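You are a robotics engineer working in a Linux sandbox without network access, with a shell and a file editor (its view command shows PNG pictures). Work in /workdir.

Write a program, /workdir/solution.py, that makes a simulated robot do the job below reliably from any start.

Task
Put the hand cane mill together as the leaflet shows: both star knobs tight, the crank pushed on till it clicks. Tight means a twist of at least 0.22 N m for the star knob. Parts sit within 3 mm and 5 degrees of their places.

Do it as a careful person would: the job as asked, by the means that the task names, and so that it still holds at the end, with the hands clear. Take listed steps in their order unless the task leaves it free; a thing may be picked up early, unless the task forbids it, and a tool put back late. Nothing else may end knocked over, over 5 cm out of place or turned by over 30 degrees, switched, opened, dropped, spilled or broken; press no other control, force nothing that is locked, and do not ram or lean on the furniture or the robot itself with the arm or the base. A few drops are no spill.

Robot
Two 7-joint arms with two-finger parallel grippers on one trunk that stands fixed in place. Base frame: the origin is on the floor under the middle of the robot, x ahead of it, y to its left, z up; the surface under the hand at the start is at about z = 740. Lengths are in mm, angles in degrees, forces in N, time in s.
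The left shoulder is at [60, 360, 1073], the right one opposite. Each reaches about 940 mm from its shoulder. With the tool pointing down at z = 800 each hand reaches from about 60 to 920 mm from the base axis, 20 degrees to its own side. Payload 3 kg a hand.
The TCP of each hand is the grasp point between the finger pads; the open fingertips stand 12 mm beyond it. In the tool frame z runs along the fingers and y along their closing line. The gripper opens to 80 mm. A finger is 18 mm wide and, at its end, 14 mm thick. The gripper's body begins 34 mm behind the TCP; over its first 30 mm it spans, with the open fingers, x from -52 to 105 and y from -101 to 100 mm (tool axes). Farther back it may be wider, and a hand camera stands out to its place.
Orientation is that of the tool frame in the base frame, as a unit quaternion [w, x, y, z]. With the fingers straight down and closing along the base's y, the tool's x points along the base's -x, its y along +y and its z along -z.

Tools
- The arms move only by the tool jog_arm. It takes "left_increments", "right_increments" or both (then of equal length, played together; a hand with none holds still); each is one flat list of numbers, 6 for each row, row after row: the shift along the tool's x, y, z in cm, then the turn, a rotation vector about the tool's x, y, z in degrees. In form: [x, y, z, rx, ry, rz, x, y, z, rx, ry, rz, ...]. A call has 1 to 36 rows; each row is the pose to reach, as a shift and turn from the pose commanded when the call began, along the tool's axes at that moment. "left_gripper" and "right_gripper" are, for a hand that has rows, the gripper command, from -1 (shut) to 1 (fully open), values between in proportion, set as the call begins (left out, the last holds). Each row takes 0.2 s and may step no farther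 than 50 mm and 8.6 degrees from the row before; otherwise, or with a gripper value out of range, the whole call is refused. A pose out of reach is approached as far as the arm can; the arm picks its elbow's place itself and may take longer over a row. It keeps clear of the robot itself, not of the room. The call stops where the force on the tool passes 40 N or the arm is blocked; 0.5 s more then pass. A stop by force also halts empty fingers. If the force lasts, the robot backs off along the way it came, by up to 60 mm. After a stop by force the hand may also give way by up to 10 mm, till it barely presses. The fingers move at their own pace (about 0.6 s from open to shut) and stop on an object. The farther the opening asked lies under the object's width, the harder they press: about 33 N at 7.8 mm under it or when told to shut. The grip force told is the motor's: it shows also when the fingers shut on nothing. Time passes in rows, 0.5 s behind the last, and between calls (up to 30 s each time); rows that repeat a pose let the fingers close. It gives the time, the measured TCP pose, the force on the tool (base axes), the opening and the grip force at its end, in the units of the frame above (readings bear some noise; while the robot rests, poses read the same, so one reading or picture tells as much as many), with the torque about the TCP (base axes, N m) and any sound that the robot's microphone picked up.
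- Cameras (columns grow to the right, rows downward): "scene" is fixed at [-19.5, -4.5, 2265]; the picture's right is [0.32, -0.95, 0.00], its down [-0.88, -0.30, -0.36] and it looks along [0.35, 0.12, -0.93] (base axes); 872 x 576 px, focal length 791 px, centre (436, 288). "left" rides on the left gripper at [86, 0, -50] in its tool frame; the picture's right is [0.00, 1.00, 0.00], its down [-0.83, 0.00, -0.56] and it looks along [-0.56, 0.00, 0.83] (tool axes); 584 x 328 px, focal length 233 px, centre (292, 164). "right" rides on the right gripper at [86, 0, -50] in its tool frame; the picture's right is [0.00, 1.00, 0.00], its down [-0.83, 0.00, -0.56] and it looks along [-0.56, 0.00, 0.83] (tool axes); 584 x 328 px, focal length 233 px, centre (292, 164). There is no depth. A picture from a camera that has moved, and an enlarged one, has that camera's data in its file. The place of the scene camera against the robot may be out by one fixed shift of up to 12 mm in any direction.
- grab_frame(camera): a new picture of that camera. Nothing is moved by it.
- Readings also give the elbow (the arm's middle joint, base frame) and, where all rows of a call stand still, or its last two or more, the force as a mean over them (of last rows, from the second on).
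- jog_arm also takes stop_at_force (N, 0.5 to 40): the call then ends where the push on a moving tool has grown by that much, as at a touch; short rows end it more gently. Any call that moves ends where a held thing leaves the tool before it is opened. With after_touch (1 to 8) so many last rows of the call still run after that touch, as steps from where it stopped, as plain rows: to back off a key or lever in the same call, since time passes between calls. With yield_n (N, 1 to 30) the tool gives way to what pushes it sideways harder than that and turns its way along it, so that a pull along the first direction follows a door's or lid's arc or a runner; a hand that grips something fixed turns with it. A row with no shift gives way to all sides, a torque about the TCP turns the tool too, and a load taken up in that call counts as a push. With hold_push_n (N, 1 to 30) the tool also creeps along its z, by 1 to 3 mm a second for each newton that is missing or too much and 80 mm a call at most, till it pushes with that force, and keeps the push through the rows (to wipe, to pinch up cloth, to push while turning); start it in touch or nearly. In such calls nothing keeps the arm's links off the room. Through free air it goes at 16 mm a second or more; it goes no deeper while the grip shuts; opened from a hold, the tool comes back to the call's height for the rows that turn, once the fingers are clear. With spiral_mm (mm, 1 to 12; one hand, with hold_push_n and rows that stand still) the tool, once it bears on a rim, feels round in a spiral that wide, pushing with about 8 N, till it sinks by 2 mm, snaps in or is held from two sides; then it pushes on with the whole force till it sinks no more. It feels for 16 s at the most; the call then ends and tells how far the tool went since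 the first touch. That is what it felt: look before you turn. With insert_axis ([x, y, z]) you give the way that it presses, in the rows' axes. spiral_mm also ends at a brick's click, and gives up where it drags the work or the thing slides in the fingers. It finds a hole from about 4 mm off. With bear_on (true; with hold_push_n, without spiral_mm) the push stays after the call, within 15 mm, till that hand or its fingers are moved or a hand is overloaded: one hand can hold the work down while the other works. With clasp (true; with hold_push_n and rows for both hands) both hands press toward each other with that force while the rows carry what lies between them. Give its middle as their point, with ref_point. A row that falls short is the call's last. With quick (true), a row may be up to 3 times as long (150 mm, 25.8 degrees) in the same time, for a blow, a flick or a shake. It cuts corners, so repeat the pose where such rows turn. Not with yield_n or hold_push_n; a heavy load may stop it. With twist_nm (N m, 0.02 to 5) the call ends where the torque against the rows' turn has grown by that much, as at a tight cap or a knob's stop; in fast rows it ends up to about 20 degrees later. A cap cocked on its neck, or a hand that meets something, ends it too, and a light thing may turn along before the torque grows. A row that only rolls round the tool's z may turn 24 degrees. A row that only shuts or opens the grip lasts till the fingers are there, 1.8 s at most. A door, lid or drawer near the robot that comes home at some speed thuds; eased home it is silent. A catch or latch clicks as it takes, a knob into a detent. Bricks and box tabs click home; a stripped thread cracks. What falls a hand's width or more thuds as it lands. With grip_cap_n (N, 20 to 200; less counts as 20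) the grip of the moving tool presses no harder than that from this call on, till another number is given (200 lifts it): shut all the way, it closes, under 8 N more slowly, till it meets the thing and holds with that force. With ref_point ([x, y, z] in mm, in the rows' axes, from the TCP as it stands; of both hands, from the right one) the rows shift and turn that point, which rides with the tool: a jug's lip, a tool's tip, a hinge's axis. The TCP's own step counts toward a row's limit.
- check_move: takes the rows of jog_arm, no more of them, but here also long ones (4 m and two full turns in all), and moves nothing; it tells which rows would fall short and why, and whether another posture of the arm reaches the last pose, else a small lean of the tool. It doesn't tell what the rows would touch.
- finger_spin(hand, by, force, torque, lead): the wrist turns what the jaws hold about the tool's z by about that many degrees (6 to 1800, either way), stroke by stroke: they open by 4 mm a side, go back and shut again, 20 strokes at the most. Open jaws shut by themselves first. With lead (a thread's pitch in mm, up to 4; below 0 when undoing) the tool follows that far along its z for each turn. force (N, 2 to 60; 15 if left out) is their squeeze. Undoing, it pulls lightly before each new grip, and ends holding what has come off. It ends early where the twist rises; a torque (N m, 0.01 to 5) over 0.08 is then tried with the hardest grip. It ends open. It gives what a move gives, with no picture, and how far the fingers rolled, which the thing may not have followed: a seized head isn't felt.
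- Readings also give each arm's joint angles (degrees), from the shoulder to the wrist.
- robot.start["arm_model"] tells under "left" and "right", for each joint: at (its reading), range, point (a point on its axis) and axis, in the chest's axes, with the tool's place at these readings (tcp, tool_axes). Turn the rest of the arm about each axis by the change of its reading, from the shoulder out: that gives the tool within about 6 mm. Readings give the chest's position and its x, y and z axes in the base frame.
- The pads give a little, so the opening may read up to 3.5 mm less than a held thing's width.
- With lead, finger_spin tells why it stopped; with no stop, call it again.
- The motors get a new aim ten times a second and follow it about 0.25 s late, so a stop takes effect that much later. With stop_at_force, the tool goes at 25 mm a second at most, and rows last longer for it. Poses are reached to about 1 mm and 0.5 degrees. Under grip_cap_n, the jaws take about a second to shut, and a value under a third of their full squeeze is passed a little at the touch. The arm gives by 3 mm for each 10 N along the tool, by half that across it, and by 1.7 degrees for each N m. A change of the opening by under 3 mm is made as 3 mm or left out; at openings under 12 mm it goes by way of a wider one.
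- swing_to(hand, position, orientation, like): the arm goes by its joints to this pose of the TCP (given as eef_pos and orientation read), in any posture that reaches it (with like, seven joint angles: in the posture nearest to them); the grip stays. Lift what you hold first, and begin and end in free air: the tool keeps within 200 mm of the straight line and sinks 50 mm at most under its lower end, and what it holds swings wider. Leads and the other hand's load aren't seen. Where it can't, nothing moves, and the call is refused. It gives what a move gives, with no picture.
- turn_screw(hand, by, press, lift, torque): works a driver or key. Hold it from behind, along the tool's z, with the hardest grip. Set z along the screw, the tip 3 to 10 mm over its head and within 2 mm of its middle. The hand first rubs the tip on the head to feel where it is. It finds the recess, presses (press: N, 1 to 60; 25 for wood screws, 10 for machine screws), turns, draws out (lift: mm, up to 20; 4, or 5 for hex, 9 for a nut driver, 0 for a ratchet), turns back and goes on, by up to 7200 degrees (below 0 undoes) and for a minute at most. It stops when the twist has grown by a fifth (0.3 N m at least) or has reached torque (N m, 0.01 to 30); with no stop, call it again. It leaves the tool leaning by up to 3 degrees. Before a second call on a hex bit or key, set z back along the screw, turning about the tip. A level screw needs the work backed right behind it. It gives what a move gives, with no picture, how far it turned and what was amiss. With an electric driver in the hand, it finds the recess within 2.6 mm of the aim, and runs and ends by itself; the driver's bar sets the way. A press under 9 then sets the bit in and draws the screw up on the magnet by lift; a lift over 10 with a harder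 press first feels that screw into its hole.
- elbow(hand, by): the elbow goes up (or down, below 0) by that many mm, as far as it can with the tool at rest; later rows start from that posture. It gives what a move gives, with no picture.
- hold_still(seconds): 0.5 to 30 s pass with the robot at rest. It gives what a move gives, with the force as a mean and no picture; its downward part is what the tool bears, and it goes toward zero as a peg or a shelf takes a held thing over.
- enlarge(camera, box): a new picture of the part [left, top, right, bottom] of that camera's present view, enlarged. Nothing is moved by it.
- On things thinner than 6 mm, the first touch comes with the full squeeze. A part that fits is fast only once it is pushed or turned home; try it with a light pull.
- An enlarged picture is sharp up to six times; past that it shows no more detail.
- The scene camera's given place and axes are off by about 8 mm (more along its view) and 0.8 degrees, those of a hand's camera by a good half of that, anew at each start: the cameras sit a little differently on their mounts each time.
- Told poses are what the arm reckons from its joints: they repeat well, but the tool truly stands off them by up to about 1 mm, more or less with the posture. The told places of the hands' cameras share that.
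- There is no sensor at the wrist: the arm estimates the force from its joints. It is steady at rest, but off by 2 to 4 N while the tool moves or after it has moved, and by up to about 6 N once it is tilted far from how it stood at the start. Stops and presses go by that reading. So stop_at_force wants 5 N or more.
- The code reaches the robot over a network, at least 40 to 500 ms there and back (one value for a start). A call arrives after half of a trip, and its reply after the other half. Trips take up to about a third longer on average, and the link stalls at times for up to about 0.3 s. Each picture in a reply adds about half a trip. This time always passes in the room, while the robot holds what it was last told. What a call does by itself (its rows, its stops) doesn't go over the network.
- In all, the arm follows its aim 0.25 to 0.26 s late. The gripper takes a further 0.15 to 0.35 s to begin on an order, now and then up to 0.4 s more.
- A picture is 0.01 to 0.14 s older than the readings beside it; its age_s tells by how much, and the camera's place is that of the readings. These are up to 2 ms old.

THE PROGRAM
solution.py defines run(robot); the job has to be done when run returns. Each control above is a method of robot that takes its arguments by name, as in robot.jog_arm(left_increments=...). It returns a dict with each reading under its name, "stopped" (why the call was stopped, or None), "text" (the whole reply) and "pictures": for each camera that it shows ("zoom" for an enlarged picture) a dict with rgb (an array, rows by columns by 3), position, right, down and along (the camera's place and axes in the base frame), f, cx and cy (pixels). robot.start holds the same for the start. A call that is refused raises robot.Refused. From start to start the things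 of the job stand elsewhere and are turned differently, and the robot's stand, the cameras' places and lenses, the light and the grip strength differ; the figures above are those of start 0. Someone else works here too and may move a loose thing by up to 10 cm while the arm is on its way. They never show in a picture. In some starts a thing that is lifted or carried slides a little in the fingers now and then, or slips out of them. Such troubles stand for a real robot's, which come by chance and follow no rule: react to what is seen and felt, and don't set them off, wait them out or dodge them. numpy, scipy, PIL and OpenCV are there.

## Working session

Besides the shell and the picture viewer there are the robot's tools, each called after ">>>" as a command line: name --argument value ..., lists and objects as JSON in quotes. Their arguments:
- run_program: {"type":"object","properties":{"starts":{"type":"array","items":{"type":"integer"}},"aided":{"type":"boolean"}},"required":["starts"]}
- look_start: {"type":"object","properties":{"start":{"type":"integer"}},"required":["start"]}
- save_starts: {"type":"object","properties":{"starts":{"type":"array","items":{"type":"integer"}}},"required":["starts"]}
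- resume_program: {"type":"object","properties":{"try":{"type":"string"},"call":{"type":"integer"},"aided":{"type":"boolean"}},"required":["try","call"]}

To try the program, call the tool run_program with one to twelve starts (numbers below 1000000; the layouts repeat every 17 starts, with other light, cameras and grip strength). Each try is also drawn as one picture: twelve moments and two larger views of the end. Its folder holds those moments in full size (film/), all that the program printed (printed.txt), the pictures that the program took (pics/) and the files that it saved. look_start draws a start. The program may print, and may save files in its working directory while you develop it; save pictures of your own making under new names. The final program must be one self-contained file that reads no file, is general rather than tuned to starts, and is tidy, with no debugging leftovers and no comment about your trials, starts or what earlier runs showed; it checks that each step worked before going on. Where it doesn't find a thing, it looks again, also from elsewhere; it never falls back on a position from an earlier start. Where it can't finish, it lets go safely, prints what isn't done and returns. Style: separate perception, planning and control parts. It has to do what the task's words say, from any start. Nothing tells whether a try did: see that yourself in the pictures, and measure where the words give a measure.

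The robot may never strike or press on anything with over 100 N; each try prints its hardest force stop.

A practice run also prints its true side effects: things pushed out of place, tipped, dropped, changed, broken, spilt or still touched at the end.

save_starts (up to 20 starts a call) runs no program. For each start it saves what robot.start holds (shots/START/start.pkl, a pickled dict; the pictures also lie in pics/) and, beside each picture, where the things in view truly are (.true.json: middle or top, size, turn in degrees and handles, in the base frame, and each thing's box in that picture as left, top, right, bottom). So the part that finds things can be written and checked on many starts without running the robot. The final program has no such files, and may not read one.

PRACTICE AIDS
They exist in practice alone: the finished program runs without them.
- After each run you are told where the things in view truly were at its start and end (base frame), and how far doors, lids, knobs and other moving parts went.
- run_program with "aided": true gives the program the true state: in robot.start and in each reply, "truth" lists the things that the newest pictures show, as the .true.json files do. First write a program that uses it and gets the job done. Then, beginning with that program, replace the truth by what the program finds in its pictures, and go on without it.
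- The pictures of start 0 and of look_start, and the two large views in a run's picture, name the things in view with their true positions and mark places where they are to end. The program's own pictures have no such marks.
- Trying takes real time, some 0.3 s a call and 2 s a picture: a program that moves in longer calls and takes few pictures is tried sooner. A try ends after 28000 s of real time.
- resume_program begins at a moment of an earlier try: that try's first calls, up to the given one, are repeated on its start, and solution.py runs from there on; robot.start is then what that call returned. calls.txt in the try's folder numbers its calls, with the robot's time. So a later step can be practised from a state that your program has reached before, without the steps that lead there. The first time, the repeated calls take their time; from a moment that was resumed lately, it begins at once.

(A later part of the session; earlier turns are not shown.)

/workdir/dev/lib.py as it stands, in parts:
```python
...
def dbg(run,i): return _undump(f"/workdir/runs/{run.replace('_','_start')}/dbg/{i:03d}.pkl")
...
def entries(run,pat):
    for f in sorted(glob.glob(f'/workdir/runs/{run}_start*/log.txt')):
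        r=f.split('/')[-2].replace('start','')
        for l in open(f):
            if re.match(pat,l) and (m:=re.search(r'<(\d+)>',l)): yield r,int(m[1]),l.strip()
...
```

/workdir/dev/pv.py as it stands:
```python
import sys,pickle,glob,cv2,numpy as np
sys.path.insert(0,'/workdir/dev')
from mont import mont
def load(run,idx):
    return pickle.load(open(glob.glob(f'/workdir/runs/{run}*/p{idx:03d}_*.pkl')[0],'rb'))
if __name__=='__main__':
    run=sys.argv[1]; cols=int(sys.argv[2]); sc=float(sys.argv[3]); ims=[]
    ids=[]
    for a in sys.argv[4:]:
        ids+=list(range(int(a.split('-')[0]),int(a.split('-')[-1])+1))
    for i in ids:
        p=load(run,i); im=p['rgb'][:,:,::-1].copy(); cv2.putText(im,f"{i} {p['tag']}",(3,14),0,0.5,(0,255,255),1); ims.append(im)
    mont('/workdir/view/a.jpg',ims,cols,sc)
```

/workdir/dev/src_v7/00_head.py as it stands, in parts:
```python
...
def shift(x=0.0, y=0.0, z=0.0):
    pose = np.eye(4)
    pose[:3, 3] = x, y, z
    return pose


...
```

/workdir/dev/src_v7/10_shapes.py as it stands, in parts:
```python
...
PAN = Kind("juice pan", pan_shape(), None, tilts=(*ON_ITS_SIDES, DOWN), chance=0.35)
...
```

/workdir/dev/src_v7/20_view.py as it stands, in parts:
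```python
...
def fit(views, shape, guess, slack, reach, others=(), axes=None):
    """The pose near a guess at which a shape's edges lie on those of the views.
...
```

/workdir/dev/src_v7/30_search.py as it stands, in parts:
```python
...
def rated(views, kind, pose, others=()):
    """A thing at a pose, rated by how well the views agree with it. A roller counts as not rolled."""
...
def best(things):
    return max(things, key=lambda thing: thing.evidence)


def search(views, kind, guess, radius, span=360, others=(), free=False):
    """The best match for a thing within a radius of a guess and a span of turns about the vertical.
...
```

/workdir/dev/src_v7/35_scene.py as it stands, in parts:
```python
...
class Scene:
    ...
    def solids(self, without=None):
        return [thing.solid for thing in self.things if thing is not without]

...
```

```bash
cd /workdir && sed -n '36,55p;68,84p;102,112p;130,146p;164,188p' runs/049_start66/log.txt | sed -E "s/'insert_axis': \[[^]]*\]//; s/ q \[[^]]*\]//" | cut -c1-260
```

```text
  69 104s r jog_a n1 {'stop_at_force': 8.0} [569.1 155.1 969.7] F [1 1 1] M [-0.05 0.25 -0.06] w 2.2 
  70 106s r jog_a n1 {'stop_at_force': 8.0} [570.1 154.9 969.9] F [1 1 1] M [-0.13 0.23 -0.06] w 2.2 
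  71 113s r jog_a n36 {'stop_at_force': 8.0} [570.0 154.9 792.6] F [0 1 -1] M [-0.15 0.05 0.02] w 2.2 
held juice  0.55 [-0.3 -0.1 3.6 -1.7 2.2 2.8] truth-est [-1.1 2.0 -0.8] tilt 3 <6>
remeasure frame True [0.6 0.4 0.2 0.0 0.0 -0.0]
  73 115s r jog_a n2 {'stop_at_force': 8.0} [570.2 154.4 797.4] F [1 1 -0] M [-0.16 0.23 -0.07] w 2.2 
  74 116s r jog_a n1 {'stop_at_force': 8.0} [570.3 155.5 796.4] F [0 1 -0] M [-0.20 0.20 -0.06] w 2.2 
  75 118s r jog_a n6 {'stop_at_force': 8.0} [570.2 155.6 782.4] F [1 2 1] M [-0.14 0.10 0.04] w 2.2 
held juice  0.50 [-0.1 -0.2 -0.1 3.3 -0.0 0.0] truth-est [-1.8 1.3 1.6] tilt 4 <7>
remeasure frame True [0.5 0.2 0.2 0.0 0.0 -0.1]
  77 121s r jog_a n12 {'stop_at_force': 12} [571.4 155.7 783.3] F [0 1 0] M [-0.05 -0.12 -0.11] w 2.5 
  78 122s r jog_a n2 {'stop_at_force': 8.0} [570.4 155.1 783.6] F [1 1 1] M [-0.05 -0.23 -0.07] w 2.5 
  79 123s r jog_a n1 {'stop_at_force': 8.0} [570.3 155.2 783.2] F [2 1 1] M [-0.06 -0.26 -0.12] w 2.5 
  80 124s r jog_a n1 {'stop_at_force': 8.0} [570.1 154.4 783.2] F [3 2 0] M [-0.08 -0.25 -0.16] w 2.5 
  81 125s r jog_a n1 {'stop_at_force': 8.0} [570.1 154.4 783.2] F [3 2 0] M [-0.09 -0.23 -0.16] w 2.5 
  82 126s r jog_a n1 {'stop_at_force': 8.0} [570.1 154.8 783.1] F [2 0 1] M [-0.13 -0.27 -0.18] w 2.5 
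  83 126s r jog_a n1 {'stop_at_force': 8.0} [569.9 154.8 783.0] F [5 1 1] M [-0.09 -0.23 -0.23] w 2.5 
  84 128s r jog_a n1 {'gripper': -0.68} [569.9 154.8 782.9] F [0 1 0] M [-0.07 -0.09 -0.10] w 13.5 
  85 131s r jog_a n13  [573.8 147.6 964.8] F [-1 1 0] M [-0.13 -0.17 -0.11] w 13.5 
confirm juice  True 0.59 vis 0.73 [1.6 0.2 0.0 -0.0 -0.0 2.6] truth-est [-0.5 -0.1 5.1] tilt 4 <8>
remeasure juice  True [0.1 -0.3 0.0 0.0 0.0 0.0]
  99 161s l jog_a n2 {'stop_at_force': 8.0} [624.0 159.0 968.9] F [0 1 -2] M [-0.14 0.04 0.06] w 5.5 
  100 162s l jog_a n1 {'stop_at_force': 8.0} [624.0 157.9 968.6] F [1 2 -2] M [-0.23 0.13 0.09] w 5.5 
  101 163s l jog_a n1 {'stop_at_force': 8.0} [623.3 159.2 968.8] F [0 1 -1] M [-0.06 0.02 0.06] w 5.5 
  102 164s l jog_a n1 {'stop_at_force': 8.0} [624.0 157.8 968.5] F [0 2 -2] M [-0.23 0.07 0.04] w 5.5 
  103 164s l jog_a n1 {'stop_at_force': 8.0} [623.0 159.3 968.3] F [1 1 -1] M [-0.15 0.11 0.05] w 5.5 
  104 172s l jog_a n35 {'stop_at_force': 8.0} [623.2 158.5 797.6] F [-1 1 1] M [-0.15 0.03 0.14] w 5.5 
held pulp s 0.57 [0.1 0.1 0.1 -0.0 -0.0 0.1] truth-est [-0.1 -0.2 1.6] tilt 0 <11>
remeasure juice  False [0.0 0.0 0.0 0.0 -0.0 0.0]
  106 174s l jog_a n2 {'stop_at_force': 8.0} [623.2 158.5 797.8] F [-0 1 1] M [-0.13 0.04 0.14] w 5.5 
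  107 176s l jog_a n8 {'stop_at_force': 8.0} [624.1 158.1 782.8] F [-2 -0 8] M [-0.24 -0.37 0.14] w 5.5 
  108 187s l jog_a n3 {'hold_push_n': 8.0, 'spiral_mm': 3, } [631.7 161.5 782.8] F [1 1 5] M [0.00 -0.27 -0.02] w 5.8 ## {'the left tool went since the first touch': [7.6, 3.2, -0.2]}
  109 189s l jog_a n2 {'stop_at_force': 8.0} [631.3 161.0 784.2] F [2 0 -1] M [0.00 -0.01 -0.05] w 5.5 ## {'stopped': "stopped in row 2 (left hand): TOUCH"}
  110 206s l jog_a n3 {'hold_push_n': 8.0, 'spiral_mm': 5, } [624.6 160.9 781.4] F [2 -2 5] M [0.11 -0.26 -0.02] w 5.5 ## {'the left tool went since the first touch': [-6.3, -0.1, -2.6]}
  111 207s l jog_a n2 {'stop_at_force': 8.0} [624.9 161.1 782.2] F [-0 1 1] M [-0.23 -0.07 0.03] w 5.5 ## {'stopped': "stopped in row 2 (left hand): TOUCH"}
!! SETBACK the pulp sieve stuck 4 mm short of where it was to go
  112 215s l jog_a n36 {'stop_at_force': 25} [625.5 159.5 956.3] F [0 0 -2] M [-0.09 0.01 0.01] w 5.5 
remeasure juice  True [-0.2 -0.6 0.0 -0.0 0.0 -0.0]
  131 257s l jog_a n2 {'stop_at_force': 8.0} [623.5 160.1 969.2] F [0 0 -2] M [-0.06 -0.02 0.00] w 5.5 
  132 258s l jog_a n1 {'stop_at_force': 8.0} [624.6 160.9 969.0] F [-0 1 -2] M [-0.15 -0.05 -0.03] w 5.5 
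  133 259s l jog_a n1 {'stop_at_force': 8.0} [624.6 160.9 969.1] F [-0 1 -2] M [-0.19 -0.06 -0.03] w 5.5 
  134 260s l jog_a n1 {'stop_at_force': 8.0} [623.7 161.1 969.0] F [0 1 -2] M [-0.11 0.02 -0.03] w 5.5 
  135 261s l jog_a n1 {'stop_at_force': 8.0} [623.6 160.0 968.5] F [1 2 -2] M [-0.15 0.10 -0.03] w 5.5 
  136 269s l jog_a n35 {'stop_at_force': 8.0} [624.2 160.2 802.2] F [-2 0 2] M [-0.21 -0.24 -0.03] w 5.2 ## {'stopped': "stopped in row 35 (left hand): TOUCH"}
  137 275s l jog_a n3 {'hold_push_n': 8.0, 'spiral_mm': 3, } [622.0 162.1 794.7] F [0 1 2] M [-0.16 0.00 0.03] w 5.5 ## {'stopped': 'stopped in row 3 (left hand): it sank and bears again, or is held from two sides', 'the left tool went since the first touch': 
  138 276s l jog_a n1 {'stop_at_force': 8.0} [621.9 161.9 796.9] F [-0 0 -3] M [-0.10 -0.04 -0.03] w 5.2 
held pulp s 0.40 [2.5 0.2 0.7 -0.0 -3.7 1.8] truth-est [0.2 -3.3 -2.3] tilt 6 <15>
!! SETBACK the pulp sieve does not sit in the fingers as it should
remeasure juice  True [-0.5 -0.3 0.1 0.0 -0.0 0.0]
  158 326s l jog_a n2 {'stop_at_force': 8.0} [624.0 157.3 968.6] F [-0 1 -2] M [-0.17 -0.07 -0.06] w 5.5 
  159 326s l jog_a n1 {'stop_at_force': 8.0} [624.6 158.3 968.5] F [0 1 -1] M [-0.18 -0.05 -0.05] w 5.5 
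  160 327s l jog_a n1 {'stop_at_force': 8.0} [623.2 157.5 968.3] F [1 1 -2] M [-0.12 0.06 -0.05] w 5.5 
  161 328s l jog_a n1 {'stop_at_force': 8.0} [623.3 157.6 968.3] F [1 1 -2] M [-0.13 0.08 -0.06] w 5.5 
  162 336s l jog_a n35 {'stop_at_force': 8.0} [624.2 157.4 797.8] F [2 0 -1] M [-0.21 0.18 0.08] w 5.5 
held pulp s 0.45 [0.3 0.2 0.2 -0.0 -0.2 0.1] truth-est [-0.1 -0.8 1.0] tilt 0 <19>
remeasure juice  False [0.0 0.0 0.0 0.0 -0.0 0.0]
  164 337s l jog_a n2 {'stop_at_force': 8.0} [623.2 157.6 797.6] F [2 -0 1] M [-0.18 0.06 0.10] w 5.5 
  165 338s l jog_a n1 {'stop_at_force': 8.0} [623.5 158.2 797.6] F [1 0 -0] M [-0.28 -0.02 0.00] w 5.5 
  166 340s l jog_a n8 {'stop_at_force': 8.0} [624.2 158.2 796.5] F [0 1 -1] M [-0.25 -0.08 -0.01] w 5.5 ## {'stopped': "stopped in row 4 (left hand): TOUCH"}
  167 346s l jog_a n3 {'hold_push_n': 8.0, 'spiral_mm': 3, } [626.6 158.9 784.9] F [1 0 -1] M [-0.08 0.03 0.10] w 5.5 ## {'stopped': 'stopped in row 3 (left hand): it sank and bears again, or is held from two sides', 'the left tool went since the first touch':
  168 347s l jog_a n3 {'stop_at_force': 8.0} [626.6 159.3 784.2] F [-1 0 1] M [0.01 -0.06 0.15] w 5.5 ## {'stopped': "stopped in row 3 (left hand): TOUCH"}
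  169 364s l jog_a n3 {'hold_push_n': 8.0, 'spiral_mm': 5, } [625.0 163.4 781.4] F [-6 -8 8] M [0.04 -0.05 0.07] w 5.5 ## {'the left tool went since the first touch': [-2.3, 4.5, -2.3]}
  170 365s l jog_a n2 {'stop_at_force': 8.0} [625.7 163.2 781.4] F [-8 -7 13] M [0.07 -0.01 0.02] w 5.5 
!! SETBACK the pulp sieve stuck 3 mm short of where it was to go
  171 373s l jog_a n36 {'stop_at_force': 25} [624.0 162.8 950.9] F [1 -0 -5] M [0.00 0.14 0.00] w 5.5 
remeasure juice  True [0.4 0.1 -0.1 -0.0 0.0 -0.0]
  190 416s l jog_a n2 {'stop_at_force': 8.0} [624.2 161.9 968.7] F [0 1 -2] M [-0.12 0.14 0.04] w 5.5 
  191 417s l jog_a n1 {'stop_at_force': 8.0} [623.2 161.8 968.8] F [-0 2 -2] M [-0.20 0.10 0.02] w 5.5 
  192 425s l jog_a n35 {'stop_at_force': 8.0} [623.0 161.2 798.4] F [-0 0 -0] M [-0.10 -0.20 0.03] w 5.5 
held pulp s 0.48 [0.1 -0.0 0.1 -0.0 -0.3 -0.0] truth-est [0.3 -0.1 0.8] tilt 0 <23>
remeasure juice  False [0.0 0.0 0.0 0.0 -0.0 0.0]
  194 426s l jog_a n2 {'stop_at_force': 8.0} [624.1 161.0 798.3] F [1 0 2] M [-0.20 -0.09 0.03] w 5.5 
  195 427s l jog_a n1 {'stop_at_force': 8.0} [623.6 160.9 798.2] F [0 0 2] M [-0.21 -0.12 0.02] w 5.5 
  196 429s l jog_a n8 {'stop_at_force': 8.0} [624.5 162.2 789.2] F [-0 2 3] M [-0.25 -0.15 0.04] w 5.5 ## {'stopped': "stopped in row 7 (left hand): TOUCH"}
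  197 437s l jog_a n3 {'hold_push_n': 8.0, 'spiral_mm': 3, } [624.5 164.7 781.0] F [0 -1 -1] M [-0.01 -0.05 0.08] w 5.5 ## {'stopped': 'stopped in row 3 (left hand): it sank and bears again, or is held from two sides', 'the left tool went since the first touch
  198 438s l jog_a n1 {'stop_at_force': 8.0} [624.8 164.7 780.9] F [-1 1 3] M [-0.08 -0.08 0.06] w 5.5 
held pulp s 0.42 [0.0 -0.1 -0.0 -0.0 0.1 0.1] truth-est [0.7 -1.8 3.2] tilt 3 <24>
remeasure frame True [-0.4 0.4 0.3 0.0 -0.0 0.0]
  200 441s l jog_a n13 {'stop_at_force': 12} [622.7 158.5 781.7] F [2 3 3] M [0.03 0.12 0.05] w 5.5 
  201 442s l jog_a n2 {'stop_at_force': 8.0} [623.1 158.8 781.7] F [-1 0 5] M [0.12 -0.03 0.09] w 5.5 
  202 443s l jog_a n1 {'stop_at_force': 8.0} [623.8 159.5 781.8] F [-2 -1 4] M [0.08 -0.12 0.03] w 5.5 
  203 444s l jog_a n1 {'stop_at_force': 8.0} [623.9 159.5 781.8] F [-2 -1 4] M [0.10 -0.12 0.05] w 5.5 
  204 445s l jog_a n1 {'stop_at_force': 8.0} [624.3 160.4 781.6] F [-2 -1 4] M [0.04 -0.13 0.06] w 5.5 
  205 446s l jog_a n1 {'stop_at_force': 8.0} [624.3 160.4 781.6] F [-0 -1 4] M [0.03 -0.14 0.06] w 5.5 
  206 447s l jog_a n2 {'stop_at_force': 8.0} [624.3 160.4 781.5] F [-1 -1 5] M [0.09 -0.13 0.07] w 5.5 
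  207 449s l jog_a n1 {'gripper': -0.68} [624.1 160.4 781.4] F [-0 0 -2] M [-0.17 -0.01 0.03] w 13.5 
  208 452s l jog_a n14  [624.8 161.9 961.8] F [1 0 -2] M [-0.01 0.17 0.04] w 13.5 
pan_error [0.7 -1.1 0.0]
confirm pulp s True 0.69 vis 0.76 [-0.1 -0.2 -0.0 0.1 0.0 -0.5] truth-est [0.5 -0.9 0.2] tilt 0 <25>
==== STEP 2 low bearing block call 212 t 452.5
```

```bash
cd /workdir && sed -n '169,183p;222,236p;515,552p' runs/049_start67/log.txt | sed -E "s/'insert_axis': \[[^]]*\]//" | cut -c1-330
```

```text
PLAN low bearing block right MOVE from [659 -173] to [320 300 753] cost 9+11 w 38 lean 30
  225 442s r jog_a n28 {'gripper': 0.3} [672.4 -170.6 820.9] F [1 -1 2] M [-0.08 0.12 -0.08] w 52.1 q [6 55 15 71 -9 85 -170] 
inspect low be  0.84 [-0.2 0.3 0.0 0.0 0.0 -0.0] truth-est [47.9 93.7 65.1] tilt 0 <25>
touch_up pinned [0.1 -0.4 -0.0 -0.0 -0.0 9.0]
  228 447s r jog_a n14 {'stop_at_force': 8.0} [670.9 -170.9 755.8] F [0 -1 3] M [0.14 0.04 -0.03] w 52.1 q [8 62 13 68 -9 81 -171] 
  229 449s r jog_a n1 {'grip_cap_n': 200, 'gripper': -1.0} [671.3 -171.1 755.7] F [-0 -1 4] M [0.08 0.08 -0.04] w 37.5 q [8 62 13 68 -9 81 -171] 
  230 451s r jog_a n5  [670.7 -171.8 819.6] F [1 -0 -1] M [0.04 0.17 -0.12] w 37.5 q [7 55 14 71 -9 86 -170] 
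  231 456s r jog_a n36  [367.7 275.8 1028.8] F [-1 -1 1] M [0.16 0.03 -0.23] w 37.5 q [61 26 15 98 -67 61 -70] ## {'right hand out of reach, approached as far as the arm can': 'row 23 (row 23: the arm would meet the other arm; short by 12.0 mm and 2.0 degrees)'}
!! SETBACK the right hand did not arrive: out of reach
  232 464s r jog_a n35  [669.7 -173.4 801.1] F [0 1 0] M [-0.06 0.12 -0.08] w 37.5 q [5 56 17 71 -10 84 -169] 
held low be 0.79 [-0.1 -0.1 -0.2 0.1 -0.0 -0.1] truth-est [0.8 -0.3 -0.8] tilt 180 <26>
  235 470s r jog_a n17 {'stop_at_force': 8.0} [671.0 -170.9 755.8] F [-1 -1 5] M [0.13 0.09 0.02] w 37.5 q [7 62 14 68 -10 81 -170] 
  236 471s r jog_a n1 {'gripper': 0.3} [671.0 -170.8 755.9] F [0 -0 2] M [0.02 0.05 0.01] w 51.5 q [7 62 14 68 -10 81 -170] 
  237 473s r jog_a n4  [672.1 -171.9 819.3] F [2 -0 0] M [-0.06 0.24 -0.21] w 51.5 q [6 55 16 71 -10 86 -170] 
  238 477s r jog_a n14  [595.0 -195.9 1079.5] F [1 -0 1] M [0.08 0.15 -0.19] w 51.5 q [-4 2 22 115 -0 64 -174] 
PLAN low bearing block right MOVE from [673 -114] to [319 294 757] cost 8+17 w 38 lean 12
  293 627s r jog_a n16 {'gripper': 0.3} [683.1 -111.1 820.6] F [2 0 1] M [-0.11 0.15 -0.06] w 51.8 q [13 46 10 85 -7 61 -169] 
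inspect low be  0.83 [-0.1 0.1 0.0 0.0 0.0 0.1] truth-est [-6.8 -42.3 0.1] tilt 180 <32>
touch_up tall b [-0.0 0.0 0.0 -0.0 -0.0 -0.0]
  296 632s r jog_a n14 {'stop_at_force': 8.0} [684.1 -110.6 756.0] F [1 1 2] M [-0.05 0.23 -0.03] w 51.8 q [15 54 8 83 -6 56 -169] 
  297 634s r jog_a n1 {'grip_cap_n': 200, 'gripper': -1.0} [684.1 -110.6 756.3] F [1 0 2] M [-0.04 0.22 -0.06] w 37.5 q [15 54 8 83 -6 56 -169] 
  298 636s r jog_a n5  [683.6 -110.7 820.9] F [1 1 -2] M [-0.06 0.19 -0.18] w 37.5 q [14 46 10 85 -6 61 -169] 
  299 641s r jog_a n36  [347.6 282.8 1039.6] F [0 -1 0] M [0.20 -0.06 -0.16] w 37.5 q [66 18 4 110 -87 33 -70] ## {'right hand out of reach, approached as far as the arm can': 'row 23 (row 23: the arm would meet the other arm; short by 28.0 mm and 4.0 degrees)'}
!! SETBACK the right hand did not arrive: out of reach
  300 649s r jog_a n36  [683.5 -110.5 799.3] F [1 1 -0] M [-0.12 0.07 -0.05] w 37.5 q [14 49 9 85 -6 59 -169] 
held low be 0.81 [-0.2 0.1 -0.3 -0.0 0.1 -0.0] truth-est [1.1 -0.8 -0.4] tilt 180 <33>
  303 655s r jog_a n16 {'stop_at_force': 8.0} [684.5 -111.2 756.3] F [1 -0 4] M [-0.11 0.17 -0.01] w 37.5 q [14 54 9 83 -7 56 -169] 
  304 656s r jog_a n1 {'gripper': 0.3} [684.4 -111.1 755.3] F [2 0 1] M [-0.04 0.22 0.11] w 51.5 q [14 54 9 82 -7 56 -169] 
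  305 658s r jog_a n4  [684.0 -111.5 820.8] F [1 0 -0] M [-0.14 0.20 -0.24] w 51.5 q [13 47 10 85 -7 61 -169] 
  306 661s r jog_a n12  [580.6 -152.4 1080.1] F [0 0 0] M [0.02 0.05 -0.14] w 51.5 q [7 2 15 115 -1 63 -172] 
PLAN pinned bearing block left MOVE from [405 316] to [421 540 741] cost 10+10 w 38 lean 36
  622 1400s l jog_a n34 {'gripper': 0.3} [404.6 330.1 831.0] F [-0 1 0] M [-0.20 0.04 0.11] w 52.1 q [46 6 -50 158 70 44 -153] 
  623 1401s l elbow n0 {'by': 300} [404.7 330.2 831.3] F [-0 1 0] M [-0.19 0.02 0.13] w 52.1 q [46 6 -50 158 70 44 -153] 
inspect pinned  0.64 [-0.0 0.1 1.2 -0.1 0.0 -0.0] truth-est [-0.1 -2.0 -0.5] tilt 90 <76>
  626 1406s l jog_a n15 {'stop_at_force': 8.0} [403.8 330.8 766.3] F [-1 1 -0] M [-0.10 0.07 0.08] w 52.1 q [42 25 -44 153 88 52 -167] 
  627 1408s l jog_a n1 {'grip_cap_n': 200, 'gripper': -1.0} [403.9 330.9 766.5] F [-1 1 -0] M [-0.13 0.08 0.07] w 37.5 q [42 25 -44 153 88 52 -167] 
  628 1410s l jog_a n5  [403.8 331.1 830.6] F [-0 0 -3] M [-0.31 0.07 -0.10] w 37.5 q [46 5 -51 158 70 43 -153] 
  629 1418s l jog_a n36  [433.0 540.5 936.4] F [1 -0 0] M [-0.08 0.44 0.19] w 37.5 q [-13 18 -6 117 -13 94 -14] 
  630 1421s l jog_a n10  [433.9 540.0 799.8] F [2 -1 -0] M [-0.11 0.38 0.00] w 37.5 q [-14 34 -5 116 -12 79 -11] 
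held pinned 0.79 [-0.3 -0.1 0.6 0.1 -0.2 -0.1] truth-est [0.3 0.0 0.3] tilt 3 <77>
  633 1426s l jog_a n16 {'stop_at_force': 8.0} [433.8 540.3 755.8] F [1 -0 3] M [-0.10 0.50 0.12] w 37.5 q [-14 40 -5 114 -12 76 -11] 
  634 1427s l jog_a n1 {'gripper': 0.3} [434.0 540.2 754.6] F [2 -0 1] M [-0.17 0.41 0.14] w 51.5 q [-14 40 -5 114 -12 76 -11] 
  635 1429s l jog_a n4  [434.0 540.0 821.0] F [1 -2 -1] M [-0.12 0.59 0.04] w 51.5 q [-13 31 -6 117 -13 81 -12] 
  637 1434s l jog_a n16  [433.1 540.8 1079.9] F [1 -0 -0] M [-0.17 0.12 0.07] w 51.5 q [-15 -24 -10 142 -5 62 -22] 
  638 1437s l swing n0  [100.3 689.8 1133.1] F [2 0 -0] M [-0.10 0.24 -0.02] w 51.5 q [-83 -41 -0 147 0 74 -23] 
  639 swing_to REFUSED it found no way there; nothing moved
!! SETBACK the right arm refused a move: it found no way there; nothing moved
  640 1441s r jog_a n16  [430.7 -545.6 1112.6] F [-1 -1 2] M [0.15 -0.05 -0.09] w 0.0 q [-65 -30 34 137 17 70 5] 
  641 1442s r elbow n0 {'by': 300} [430.2 -545.8 1112.5] F [-0 -1 1] M [0.14 0.01 -0.07] w 0.0 q [-59 -29 28 138 14 69 8] 
  642 swing_to REFUSED it found no way there; nothing moved
!! SETBACK the right arm refused a move: it found no way there; nothing moved
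  643 1446s r jog_a n11  [517.5 -226.1 1099.0] F [0 -0 1] M [0.06 0.02 -0.03] w 0.0 q [-45 -25 55 128 22 68 35] 
  644 1447s r elbow n0 {'by': 300} [517.6 -227.0 1099.6] F [0 -1 0] M [0.21 0.14 -0.05] w 0.0 q [-23 -17 36 129 11 65 43] 
  645 swing_to REFUSED it found no way there; nothing moved
!! SETBACK the right arm refused a move: it found no way there; nothing moved
  646 1451s r jog_a n10  [378.0 63.7 1086.8] F [1 1 0] M [-0.03 0.17 -0.08] w 0.0 q [-8 -7 59 120 7 64 75] 
  647 1452s r elbow n0 {'by': 300} [378.1 63.7 1086.9] F [1 1 0] M [-0.05 0.18 -0.06] w 0.0 q [-8 -7 59 120 7 64 75] 
  648 swing_to REFUSED it found no way there; nothing moved
!! SETBACK the right arm refused a move: it found no way there; nothing moved
  649 1454s r jog_a n7  [235.2 168.4 1080.6] F [0 1 1] M [0.02 0.09 -0.13] w 0.0 q [2 3 71 116 -3 63 96] ## {'right hand out of reach, approached as far as the arm can': 'row 7 (row 7: the arm would meet the other arm; short by 20.0 mm and 0.0 degrees)'}
!! SETBACK the right hand did not arrive: out of reach
  650 1461s r jog_a n25 {'gripper': 1.0} [439.4 400.9 973.1] F [1 0 1] M [0.12 0.04 -0.11] w 79.7 q [37 68 58 54 -65 60 -58] 
  651 1463s r jog_a n4 {'gripper': 1.0} [460.4 419.9 964.0] F [1 -0 1] M [0.13 0.12 -0.14] w 79.7 q [41 75 61 41 -62 59 -80] 
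  652 1464s r elbow n0 {'by': 300} [460.3 419.7 964.8] F [-1 0 1] M [0.07 -0.06 -0.27] w 79.7 q [50 65 30 44 -29 50 -87] 
  655 1470s r jog_a n16 {'gripper': 1.0} [378.5 434.6 890.1] F [2 -1 2] M [0.18 0.25 -0.12] w 79.7 q [59 61 15 60 -19 36 9] 
identify pinned [420 540 751] True pinned 0.58 [419 541 755] up [-0.00 0.00 1.00] truth-est [0.7 -0.9 0.0] tilt 0 <78>
PLAN pinned bearing block left seat from [419 541] to [548 227 861] cost 3+2 w 25 lean 0
  658 1476s r jog_a n14  [268.0 161.0 1080.1] F [0 1 1] M [-0.01 0.29 -0.16] w 79.7 q [47 2 21 115 -1 63 1] 
```

```bash
cd /workdir && cat src/45_plan.py
```

```text
class Linkage:
    """The joints of one arm."""

    def __init__(self, start, hand):
        model = start["arm_model"][hand]
        chest = pose_from_axes(start["chest position"], start["chest axes"])
        self.zero = np.array(model["at"])
        self.low, self.high = np.transpose(model["range"])
        self.least, self.most = self.low + (6, 6, 6, 27, 6, 6, 6), self.high - 6
        self.points = apply(chest, model["point"])
        self.axes = unit(np.array(model["axis"]) @ chest[:3, :3].T)
        self.tool = chest @ pose_from_axes(model["tcp"], model["tool_axes"])
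        self.shoulder = self.points[0]

    def forward(self, joints):
        """The tool's pose, and a point on each joint's axis and its direction."""
        pose, points, axes = np.eye(4), [], []
        for point, axis, angle in zip(self.points, self.axes, joints - self.zero):
            points.append(apply(pose, point))
            axes.append(pose[:3, :3] @ axis)
            joint = turn(*axis * angle)
            joint[:3, 3] = point - apply(joint, point)
            pose = pose @ joint
        return pose @ self.tool, np.array(points), np.array(axes)

    def bearing(self, pose):
        """Direction and distance of a pose from the shoulder, seen from above."""
        x, y, _ = pose[:3, 3] - self.shoulder
        return np.degrees(np.arctan2(y, x)), np.hypot(x, y)

    def stretch(self, tool):
        return np.linalg.norm(apply(tool, (0, 0, -207)) - self.shoulder)

    def strain(self, goal):
        """The cost of a pose for the arm: high near the ends of its joints, infinite out of reach or at the trunk."""
        joints = self.posture(goal)
        if joints is None or self.bearing(goal)[1] < 220 or self.bearing(np.diag([1, -1, 1, 1]) @ goal)[1] < 270:
            return np.inf
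        shares = (2 * joints - self.low - self.high) / (self.high - self.low)
        return 10 * (shares ** 10).sum() + 20 * shares[2] ** 2

    def posture(self, goal):
        """Joint angles, with the elbow up, that bring the tool to a pose; None if there are none."""
        if self.stretch(goal) > 810:
            return None
        joints = np.array([self.bearing(goal)[0] * self.axes[0, 2], 15, 0, 110, 0, 55, 0])
        roll = heading(inverse(self.forward(joints)[0]) @ goal) * np.sign(self.axes[6] @ self.tool[:3, 2])
        middle = (self.low[6] + self.high[6]) / 2
        joints[6] = (roll - middle + 180) % 360 - 180 + middle
        freedom = np.array([1, 1, 0.3, 1, 1, 1, 1])
        for _ in range(25):
            joints = np.clip(joints, self.least, self.most)
            tool, points, axes = self.forward(joints)
            rotation = cv2.Rodrigues(goal[:3, :3] @ tool[:3, :3].T)[0].ravel()
            error = np.r_[(goal[:3, 3] - tool[:3, 3]) / 300, rotation]
            if np.linalg.norm(error) < 0.005:
                return joints
            jacobian = np.vstack([np.cross(axes, tool[:3, 3] - points).T / 300, axes.T]) * freedom
            step = freedom * (jacobian.T @ np.linalg.solve(jacobian @ jacobian.T + 1e-3 * np.eye(6), error))
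            joints = joints + np.degrees(step / max(1, abs(step).max() / 0.5))
        return None

    def solid(self, joints):
        """A generous shape of the arm."""
        points = self.forward(joints)[1][[0, 3, 5, 6]]
        links = zip([self.shoulder - (0, 0, 330), *points], points)
        return Shape([Piece(np.vstack([a + 115 * BALL, b + 115 * BALL])) for a, b in links]), np.eye(4)

    def wrist_room(self, tool, solids):
        """The least gap between the wrist or the forearm and the table or some solids."""
        _, points, axes = self.forward(self.posture(tool))
        wrist, forearm = points[5], points[3] - points[5]
        balls = wrist + np.array([70 * axes[5], -70 * axes[5], *np.outer((0, 0.2, 0.4), forearm)])
        gaps = [shape.cloud.query(apply(inverse(pose), balls))[0].min() for shape, pose in solids]
        return min([balls[:, 2].min() - TABLE, *gaps]) - 58

    def within_reach(self, pose):
        """A pose, drawn towards the shoulder as far as the stretched arm needs."""
        inward = unit((self.shoulder - pose[:3, 3]) * (1, 1, 0))
        drawn = (shift(*inward * length) @ pose for length in range(0, 200, 5))
        return next((near for near in drawn
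                     if self.stretch(near) < 740 or self.posture(shift(*-5 * inward) @ near) is not None), pose)

    def aloft(self, pose):
        """A pose with the tool straight down, high over a given one and near enough to swing freely."""
        angle, distance = self.bearing(pose)
        place = apply(shift(*self.shoulder[:2]) @ turn(z=angle), (np.clip(distance, 330, 560), 0, TABLE + 340))
        poses = {spin: shift(*place) @ turn(z=heading(pose @ turn(z=90)) - 90 + spin) @ DOWN for spin in (0, -40, 40)}
        return poses[min(poses, key=lambda spin: self.strain(poses[spin]) + abs(spin) / 20)]

    def way_across(self, joints, start, goal):
        """Poses from start to goal on an arc about the shoulder, turning the way that the wrist can."""
        final = self.posture(goal)
        if final is None:
            raise Setback("the place is out of the arm's reach")

        def closing(pose):
            return heading(pose @ turn(z=90))

        postures = np.linspace(joints, final, 9)
        headings = np.unwrap([closing(self.forward(posture)[0]) for posture in postures], period=360)
        spin = closing(goal) - closing(start)
        spin += 360 * np.round((headings[-1] - headings[0] - spin) / 360)
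        first, last = (np.array([*self.bearing(pose), pose[2, 3]]) for pose in (start, goal))
        count = int(max(apart(start, goal)[0] / 36, abs(spin) / 7.5)) + 1
        way = []
        for share in np.linspace(0, 1, count + 1):
            angle, distance, height = first + share * (last - first)
            pose = turn(z=spin * share) @ blend(start, turn(z=-spin) @ goal, share)
            pose[:3, 3] = apply(shift(*self.shoulder[:2]) @ turn(z=angle), (distance, 0, height))
            way.append(pose)
        return way


def at_height(pose, height):
    return shift(z=height - pose[2, 3]) @ pose


def lean(tool):
    """The angle of the tool from straight down."""
    return np.degrees(np.arccos(np.clip(-tool[2, 2], -1, 1)))


def route(linkage, joints, start, goal, carried, solids):
    """A way up, across and gently down on which the carried shapes, given in the tool's axes, pass over everything."""
    def clear(pose):
        return all(room(shape, pose @ within, solids, 20) >= 20 for shape, within in carried)

    across = linkage.way_across(joints, start, goal)
    lowest = max(min(start[2, 3], goal[2, 3]), TABLE + 60 + 4 * max(lean(start), lean(goal)))
    for height in lowest + np.arange(0, 450, 20):
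        way = [linkage.within_reach(at_height(pose, max(height, pose[2, 3]))) for pose in across]
        if all(clear(pose) for pose in way):
            shares = np.linspace(0, 1, int(apart(way[-1], goal)[0] / 14) + 2)
            return [way[0], *way, *(blend(way[-1], goal, share) for share in shares)]
    raise Setback("there is no free way")


TIGHT = 1.5
HOVER = 65.0


def workable(tool, opening):
    """Whether the hand can come down to a pose as far as the table is concerned."""
    return (lean(tool) < 62 and abs(tool[2, 1]) < 0.3
            and HAND_BODY.bottom(tool) > TABLE + 3 and fingers_shape(opening).bottom(tool) > TABLE + 0.8)


def stand_off(tool, grip, distance=HOVER):
    """The pose from which the hand comes to a grip: straight down or, onto a thin wall, along its fingers."""
    return tool @ shift(z=-distance) if grip.width < 3 else shift(z=distance) @ tool


def crowding(opening, tool, grip, solids):
    """The cost of bringing the hand to a pose; infinite where it would touch something."""
    last = [stand_off(tool, grip, distance) for distance in (0, 12, 30, 60)]
    least = 12.0
    for pose in last + [shift(z=height) @ last[-1] for height in (25, 50, 75, 105)]:
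        least = room(hand_shape(opening), pose, solids, least) if least >= TIGHT else 0
    return 24 / least if least >= TIGHT else np.inf


def release_height(seat, tool, opening, solids, gap=TIGHT):
    """How far over a seat the hand has to stop; infinite if that is more than the part may slide."""
    free = (height for height in np.arange(0, seat.slide + 1, 1.5)
            if room(hand_shape(opening), shift(z=height) @ tool, solids, TIGHT) >= gap)
    return next(free, np.inf)


def openings(grip):
    return [round(np.clip(grip.width + spare, 13, 80)) for spare in (14, 7)]


def lets_by(kind, pose, grip):
    """Whether the open hand can come to a grip without touching the part itself."""
    hand, tool = hand_shape(openings(grip)[0]), pose @ grip.pose
    return all(room(hand, stand_off(tool, grip, distance), [(kind.shape, pose)], 2) > 0.5 for distance in (0, 20, 45))


def awkwardness(pose, grip):
    return grip.play + lean(pose @ grip.pose) / 8


def as_it_lies(kind, pose):
    return kind.shape.grounded(shift(*-pose[:3, 3]) @ pose)


def nearest_rest(thing):
    twins = thing.kind.twins(thing.pose)
    return max(thing.kind.rests, key=lambda rest: max(twin[2, :3] @ rest[2, :3] for twin in twins))


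def more_upright(thing):
    """The resting poses in which a thing is clearly more upright than it is now."""
    uprightness = max(twin[2, 2] for twin in thing.kind.twins(thing.pose))
    return [rest for rest in thing.kind.rests if rest[2, 2] > uprightness + (0.01 if uprightness > 0.7 else 0.5)]


def landings(kind, rest, grip):
    """The poses at the table's origin in which a hand with this grip can let go of a part so that it
    settles as in a resting pose, each with the angle by which it has to tip for that."""
    found, most = [], 45 if kind is SIEVE else 18
    for twin in kind.twins(rest):
        tool = twin @ grip.pose
        if abs(tool[2, 1]) < 0.1 and lean(tool) < 62 + most:
            for slant in sorted(range(-most, most + 1, 3), key=abs):
                pose = shift(z=TABLE) @ kind.shape.grounded(tool @ turn(y=slant) @ inverse(grip.pose))
                if workable(pose @ grip.pose, openings(grip)[0]):
                    found.append((pose, abs(slant)))
                    break
    return found


@dataclass
class Hold:
    """A way for the hand to be at a part: the part's pose, the opening of the free fingers, and the cost."""
    pose: np.ndarray
    opening: float
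    cost: float


@dataclass
class Transfer:
    """Which hand takes a thing how, and where it lets go: in a seat, or else on the table."""
    thing: Thing
    hand: str
    grip: Grip
    take: Hold
    leave: Hold
    seat: Seat = None

    @property
    def cost(self):
        return self.take.cost + self.leave.cost


def cheapest(options):
    possible = [option for option in options if option and np.isfinite(option.cost)]
    return min(possible, key=lambda option: option.cost, default=None)


class Planner:
    """Chooses hands, grips and places from what is known of the scene."""

    def __init__(self, scene, linkages):
        self.scene = scene
        self.linkages = linkages
        self.tried = []

    def strain(self, hand, tool, lift=HOVER):
        linkage = self.linkages[hand]
        return sum(linkage.strain(shift(z=height) @ tool) for height in (0, lift))

    def staleness(self, hand, tool):
        """The cost of reaching again for a place from which no part has come away for good."""
        count = sum(other == hand and in_place(tool, [earlier]) for other, earlier in self.tried[-12:])
        return 2 * count if count < 5 else np.inf

    def vantages(self, hand, thing):
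        """Up to three poses on different sides from which a hand's camera shows most of a thing, the best first."""
        linkage, solids, rated = self.linkages[hand], self.scene.solids(thing), []
        facing = shift(*thing.middle) @ turn(z=linkage.bearing(thing.pose)[0])
        tall_part_astray = self.scene.missing([COVER, PAN]) or thing.doubtful and thing.kind in (COVER, PAN)
        floor = TABLE + (155 if tall_part_astray else 12)
        for angle in range(0, 360, 30):
            for slant, height in itertools.product((0, 25, 45), (110, 170, 230)):
                tool = facing @ turn(y=-slant) @ turn(z=angle) @ shift(56 - 0.6 * height, 0, height) @ DOWN
                if (np.isfinite(strain := self.strain(hand, tool)) and linkage.wrist_room(tool, solids) > 20
                        and HAND_BODY.bottom(tool) > TABLE + 40 and hand_shape(80).bottom(tool) > floor
                        and room(hand_shape(80), tool, self.scene.solids() + self.scene.strangers, 22) >= 22):
                    effort = strain / 100 + height / 2000 + slant / 100
                    rated.append((share_in_sight(apply(tool, (86, 0, -50)), thing, solids) - effort, tool))
                    break
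        chosen = []
        for _, tool in sorted(rated, key=lambda entry: -entry[0]):
            if all(apart(tool, other)[1] > 80 for other in chosen):
                chosen.append(tool)
        return chosen[:3]

    def table_hold(self, hand, poses, grip, solids):
        """The best way to take a grip on a part, or let go of it, at one of some poses."""
        wide, narrow = openings(grip)
        options = []
        for pose in poses:
            tool = pose @ grip.pose
            if (workable(tool, wide) and np.isfinite(strain := self.strain(hand, tool))
                    and self.linkages[hand].wrist_room(tool, solids) > 3):
                cost, opening = crowding(wide, tool, grip, solids), wide
                if cost > 4:
                    cost, opening = min((cost, wide), (crowding(narrow, tool, grip, solids) + 2, narrow))
                doubt = 12 - room(hand_shape(wide), tool, self.scene.strangers)
                cost += strain + doubt / 3 + awkwardness(pose, grip) + self.staleness(hand, tool)
                options.append(Hold(pose, opening, cost))
        return cheapest(options)

    def is_open(self, seat, solids):
        """Whether none of the loose things among some solids lies in a seat or on the way into it."""
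        loose = [thing.solid for thing in self.scene.things
                 if thing.loose and any(thing.pose is pose for _, pose in solids)]
        base = self.scene.fitted(seat.base).pose
        way = np.linspace(seat.stations[0], (0, 0, 0), 10)
        return all(room(seat.kind.shape, base @ shift(*offset) @ seat.pose, loose, 0) > -1 for offset in way)

    def seat_hold(self, hand, seat, grip, solids):
        """The best way to let go of a part in its seat, or as near over it as the hand can get."""
        opening = openings(grip)[1]
        options = []
        for pose in seat.entries(self.scene) * self.is_open(seat, solids):
            tool = pose @ grip.pose
            if lean(tool) < 45 and np.isfinite(strain := self.strain(hand, tool, seat.stations[0][2])):
                options.append(Hold(pose, opening, strain + release_height(seat, tool, opening, solids) / 10))
        return cheapest(options)

    def fitters(self, seat, solids):
        return [hand for hand in self.linkages
                if any(self.seat_hold(hand, seat, grip, solids) for grip in FITTING_GRIPS[seat.kind])]

    def fitting(self, thing, seat, solids):
        """The best way to bring a part from the table to a seat with one grip."""
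        options = []
        for hand, grip in itertools.product(self.linkages, FITTING_GRIPS[thing.kind]):
            take = self.table_hold(hand, thing.kind.twins(thing.pose), grip, solids)
            leave = take and self.seat_hold(hand, seat, grip, solids)
            options.append(leave and Transfer(thing, hand, grip, take, leave, seat))
        return cheapest(options)

    def free_spots(self, thing, hands, most=8):
        """Open places on the table within easy reach of some hands."""
        spots = np.array(list(itertools.product(range(300, 800, 30), range(-600, 630, 30), [TABLE])))
        usable = self.scene.table.clearance(spots) < -max(110, 40 + thing.kind.shape.radius)
        for hand in hands:
            usable &= abs(np.linalg.norm((spots - self.linkages[hand].shoulder)[:, :2], axis=1) - 560) < 170
        spots = spots[usable]
        taken = np.vstack([apply(pose, shape.wires[::3]) for shape, pose in self.scene.solids() + self.scene.strangers])
        free = np.minimum(cKDTree(taken[:, :2]).query(spots[:, :2])[0], 125 + thing.kind.shape.radius / 2)
        merit = free - 0.05 * np.linalg.norm(spots - thing.middle, axis=1)
        return spots[np.argsort(-merit)[:most]]

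    def takes(self, thing, rest, grips, solids, most=6):
        """The best few ways for any hand to take a thing so that it can be left in a resting pose."""
        kind, poses = thing.kind, thing.kind.twins(thing.pose)
        prospects, found = [], []
        for grip in grips:
            usable = [pose for pose in poses if workable(pose @ grip.pose, openings(grip)[0])]
            if usable and (slants := [slant for _, slant in landings(kind, rest, grip)]):
                prospects.append((min(slants) / 3, min(awkwardness(pose, grip) for pose in usable), grip, usable))
        for tipping, effort, grip, usable in sorted(prospects, key=lambda entry: sum(entry[:2])):
            if len(found) >= most and tipping + effort + 3 > found[0][0]:
                break
            if any(lets_by(kind, landing, grip) for landing, _ in landings(kind, rest, grip)):
                usable = [pose for pose in usable if lets_by(kind, pose, grip)]
                for hand in self.linkages:
                    if hold := self.table_hold(hand, usable, grip, solids):
                        found.append((hold.cost + tipping, hold, hand, grip))
                found.sort(key=lambda entry: entry[0])
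        return [entry[1:] for entry in found[:most]]

    def leaves(self, thing, rest, hands, grip):
        """Ways for the first of some hands to leave a part in the open, where all of them reach it,
        each with the pose in which it comes to rest there."""
        kind, solids = thing.kind, self.scene.solids(thing)
        ways = [(landing, slant) for landing, slant in landings(kind, rest, grip) if lets_by(kind, landing, grip)]
        for spot in self.free_spots(thing, hands):
            options = []
            for angle, (landing, slant) in itertools.product(range(0, 360, 30), ways):
                place = shift(*spot[:2]) @ turn(z=angle) @ shift(*-apply(rest, kind.shape.middle)[:2])
                if room(kind.shape, place @ landing, solids, 20) >= 20:
                    if leave := self.table_hold(hands[0], [place @ landing], grip, solids):
                        leave.cost += slant / 3
                        options.append((leave, place @ shift(z=TABLE) @ rest))
            yield from sorted(options, key=lambda option: option[0].cost)[:6]

    def shifts(self, thing, rest, grips, fitters):
        """Ways to move a part into the open, each with the pose in which it comes to rest there."""
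        for take, hand, grip in self.takes(thing, rest, grips, self.scene.solids(thing)):
            for leave, settled in self.leaves(thing, rest, [hand] if hand in fitters else [hand, *fitters[:1]], grip):
                yield Transfer(thing, hand, grip, take, leave), settled

    def refuge(self, transfer):
        """Where to put down a part that did not get to its goal: where it came from, or else in the open."""
        thing, hand, grip, origin = transfer.thing, transfer.hand, transfer.grip, transfer.take.pose
        hold = self.table_hold(hand, [origin], grip, self.scene.solids(thing))
        hold = hold or next(self.leaves(thing, as_it_lies(thing.kind, origin), [hand], grip), [transfer.take])[0]
        self.tried.append((hand, hold.pose @ grip.pose))
        return hold

    def is_handy(self, thing, seat, solids):
        """Whether a part lies so that it is easy to fit, or else to set more upright."""
        kind = thing.kind
        if transfer := self.fitting(thing, seat, solids):
            return transfer.take.cost < 8
        return any(self.takes(thing, rest, MOVING_GRIPS[kind], solids, 1) for rest in more_upright(thing))

    def moving(self, thing, seat=None, roughly=False):
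        """A way to put a part down in the open; if a seat is given, so that it is nearer to being fitted."""
        kind, solids = thing.kind, self.scene.solids(thing)
        fitters = self.fitters(seat, solids) if seat else []
        grips = rough_grips(thing) if roughly else FITTING_GRIPS[kind] + MOVING_GRIPS[kind]
        same = as_it_lies(kind, thing.pose) if roughly else nearest_rest(thing)
        if not seat:
            return next(self.shifts(thing, same, grips, fitters), [None])[0]
        for rest in [same] if roughly else [*more_upright(thing), same]:
            first = None
            for transfer, settled in itertools.islice(self.shifts(thing, rest, grips, fitters), 30 * bool(fitters)):
                if self.is_handy(Thing(kind, settled), seat, solids):
                    return transfer
                first = first or transfer
            if first and rest is not same:
                return first
        return None

    def clearing(self, thing, seat):
        """A way to move the loose part that is most in the hand's way, at a thing or at its seat."""
        seat_free = self.fitters(seat, self.scene.solids(thing))
        if not seat_free and not self.fitters(seat, [other.solid for other in self.scene.things if not other.loose]):
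            raise Setback(f"no hand can get at the place of the {thing.kind.name}")
        place = thing.middle if seat_free else seat.entries(self.scene)[0][:3, 3]

        def distance(other):
            return np.linalg.norm((apply(other.pose, other.kind.shape.wires) - place)[:, :2], axis=1).min()

        others = [other for other in self.scene.things if other.loose and other is not thing and distance(other) < 125]
        others.sort(key=lambda other: distance(other) / (other.middle[2] - TABLE))
        ways = (self.moving(other, roughly=roughly) for roughly in (False, True) for other in others)
        return next(filter(None, ways), None)

    def next_transfer(self, seats):
        """What to do next towards filling some seats of one kind."""
        things = self.scene.loose(seats[0].kind)
        if not things:
            raise Setback(f"no {seats[0].kind.name} is to be seen")
        direct = {(thing, seat): self.fitting(thing, seat, self.scene.solids(thing))
                  for thing in things for seat in seats}

        def cost(pair):
            return direct[pair].cost if direct[pair] else 50

        pairings = [list(zip(some, order))
                    for some in itertools.permutations(things) for order in itertools.permutations(seats)]
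        pair = min(min(pairings, key=lambda pairing: sum(map(cost, pairing))), key=cost)
        transfer = direct[pair] or self.moving(*pair) or self.clearing(*pair) or self.moving(*pair, roughly=True)
        if not transfer:
            raise Mislaid(pair[0], "lies where no hand can get at it")
        self.tried.append((transfer.hand, transfer.take.pose @ transfer.grip.pose))
        return transfer
```

```bash
cd /workdir && cat > /tmp/p1.py <<'EOF'
from lib import *
import re
for run in sys.argv[1:]:
  for r,i,l in entries(run,'confirm juice'):
    views,data=dbg(r,i); s=data[0]; th=data[1]; poses=data[2]
    oth=s.solids(th)
    g=best(rated(views,PAN,p,oth) for p in poses).pose
    g1=search(views,PAN,g,9,8,oth).pose
    p=fit(views,PAN.shape,g1,[1.5,1.5,.2,.2,.2,2],3,oth,shift(*g1[:3,3]))
    out=[]
    for reach in (3,5):
        f=fit(views,PAN.shape,p,[3,3,4,4,4,3],reach,oth,shift(*p[:3,3]))
        out.append('%.2f z %.1f tilt %.1f'%(rated(views,PAN,f,oth).score,f[2,3]-g[2,3],np.degrees(np.arccos(min(f[2,2],1)))))
    print(r,'%.2f'%rated(views,PAN,p,oth).score,'|',' | '.join(out),'|',re.search(r'truth-est.*tilt \d+',l)[0] if 'truth' in l else '')
EOF
timeout 500 dev/py /tmp/p1.py 049 048 045 041
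```

```text
Traceback (most recent call last):
ValueError: not enough values to unpack (expected 2, got 1)

During handling of the above exception, another exception occurred:

Traceback (most recent call last):
  File "/tmp/p1.py", line 7, in <module>
    g=best(rated(views,PAN,p,oth) for p in poses).pose
      ~~~~^^^^^^^^^^^^^^^^^^^^^^^^^^^^^^^^^^^^^^^
  File "/workdir/src/30_search.py", line 129, in best
    return max(things, key=lambda thing: thing.evidence)
  File "/tmp/p1.py", line 7, in <genexpr>
    g=best(rated(views,PAN,p,oth) for p in poses).pose
           ~~~~~^^^^^^^^^^^^^^^^^
  File "/workdir/src/30_search.py", line 27, in rated
    agreement = np.concatenate([EdgeMatch(view, kind.shape, pose, 1, others).agreement() for view in views])
                                ~~~~~~~~~^^^^^^^^^^^^^^^^^^^^^^^^^^^^^^^^^^^
  File "/workdir/src/20_view.py", line 189, in __init__
    self.points, pixels, normals = view.outline(shape, pose, others)
                                   ~~~~~~~~~~~~^^^^^^^^^^^^^^^^^^^^^
  File "/workdir/src/20_view.py", line 163, in outline
    sight = apply(inverse(pose), self.eye) - place
                  ~~~~~~~^^^^^^
  File "/workdir/src/00_head.py", line 53, in inverse
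    return np.linalg.inv(pose)
           ~~~~~~~~~~~~~^^^^^^
numpy.linalg.LinAlgError: 1-dimensional array given. Array must be at least two-dimensional
```

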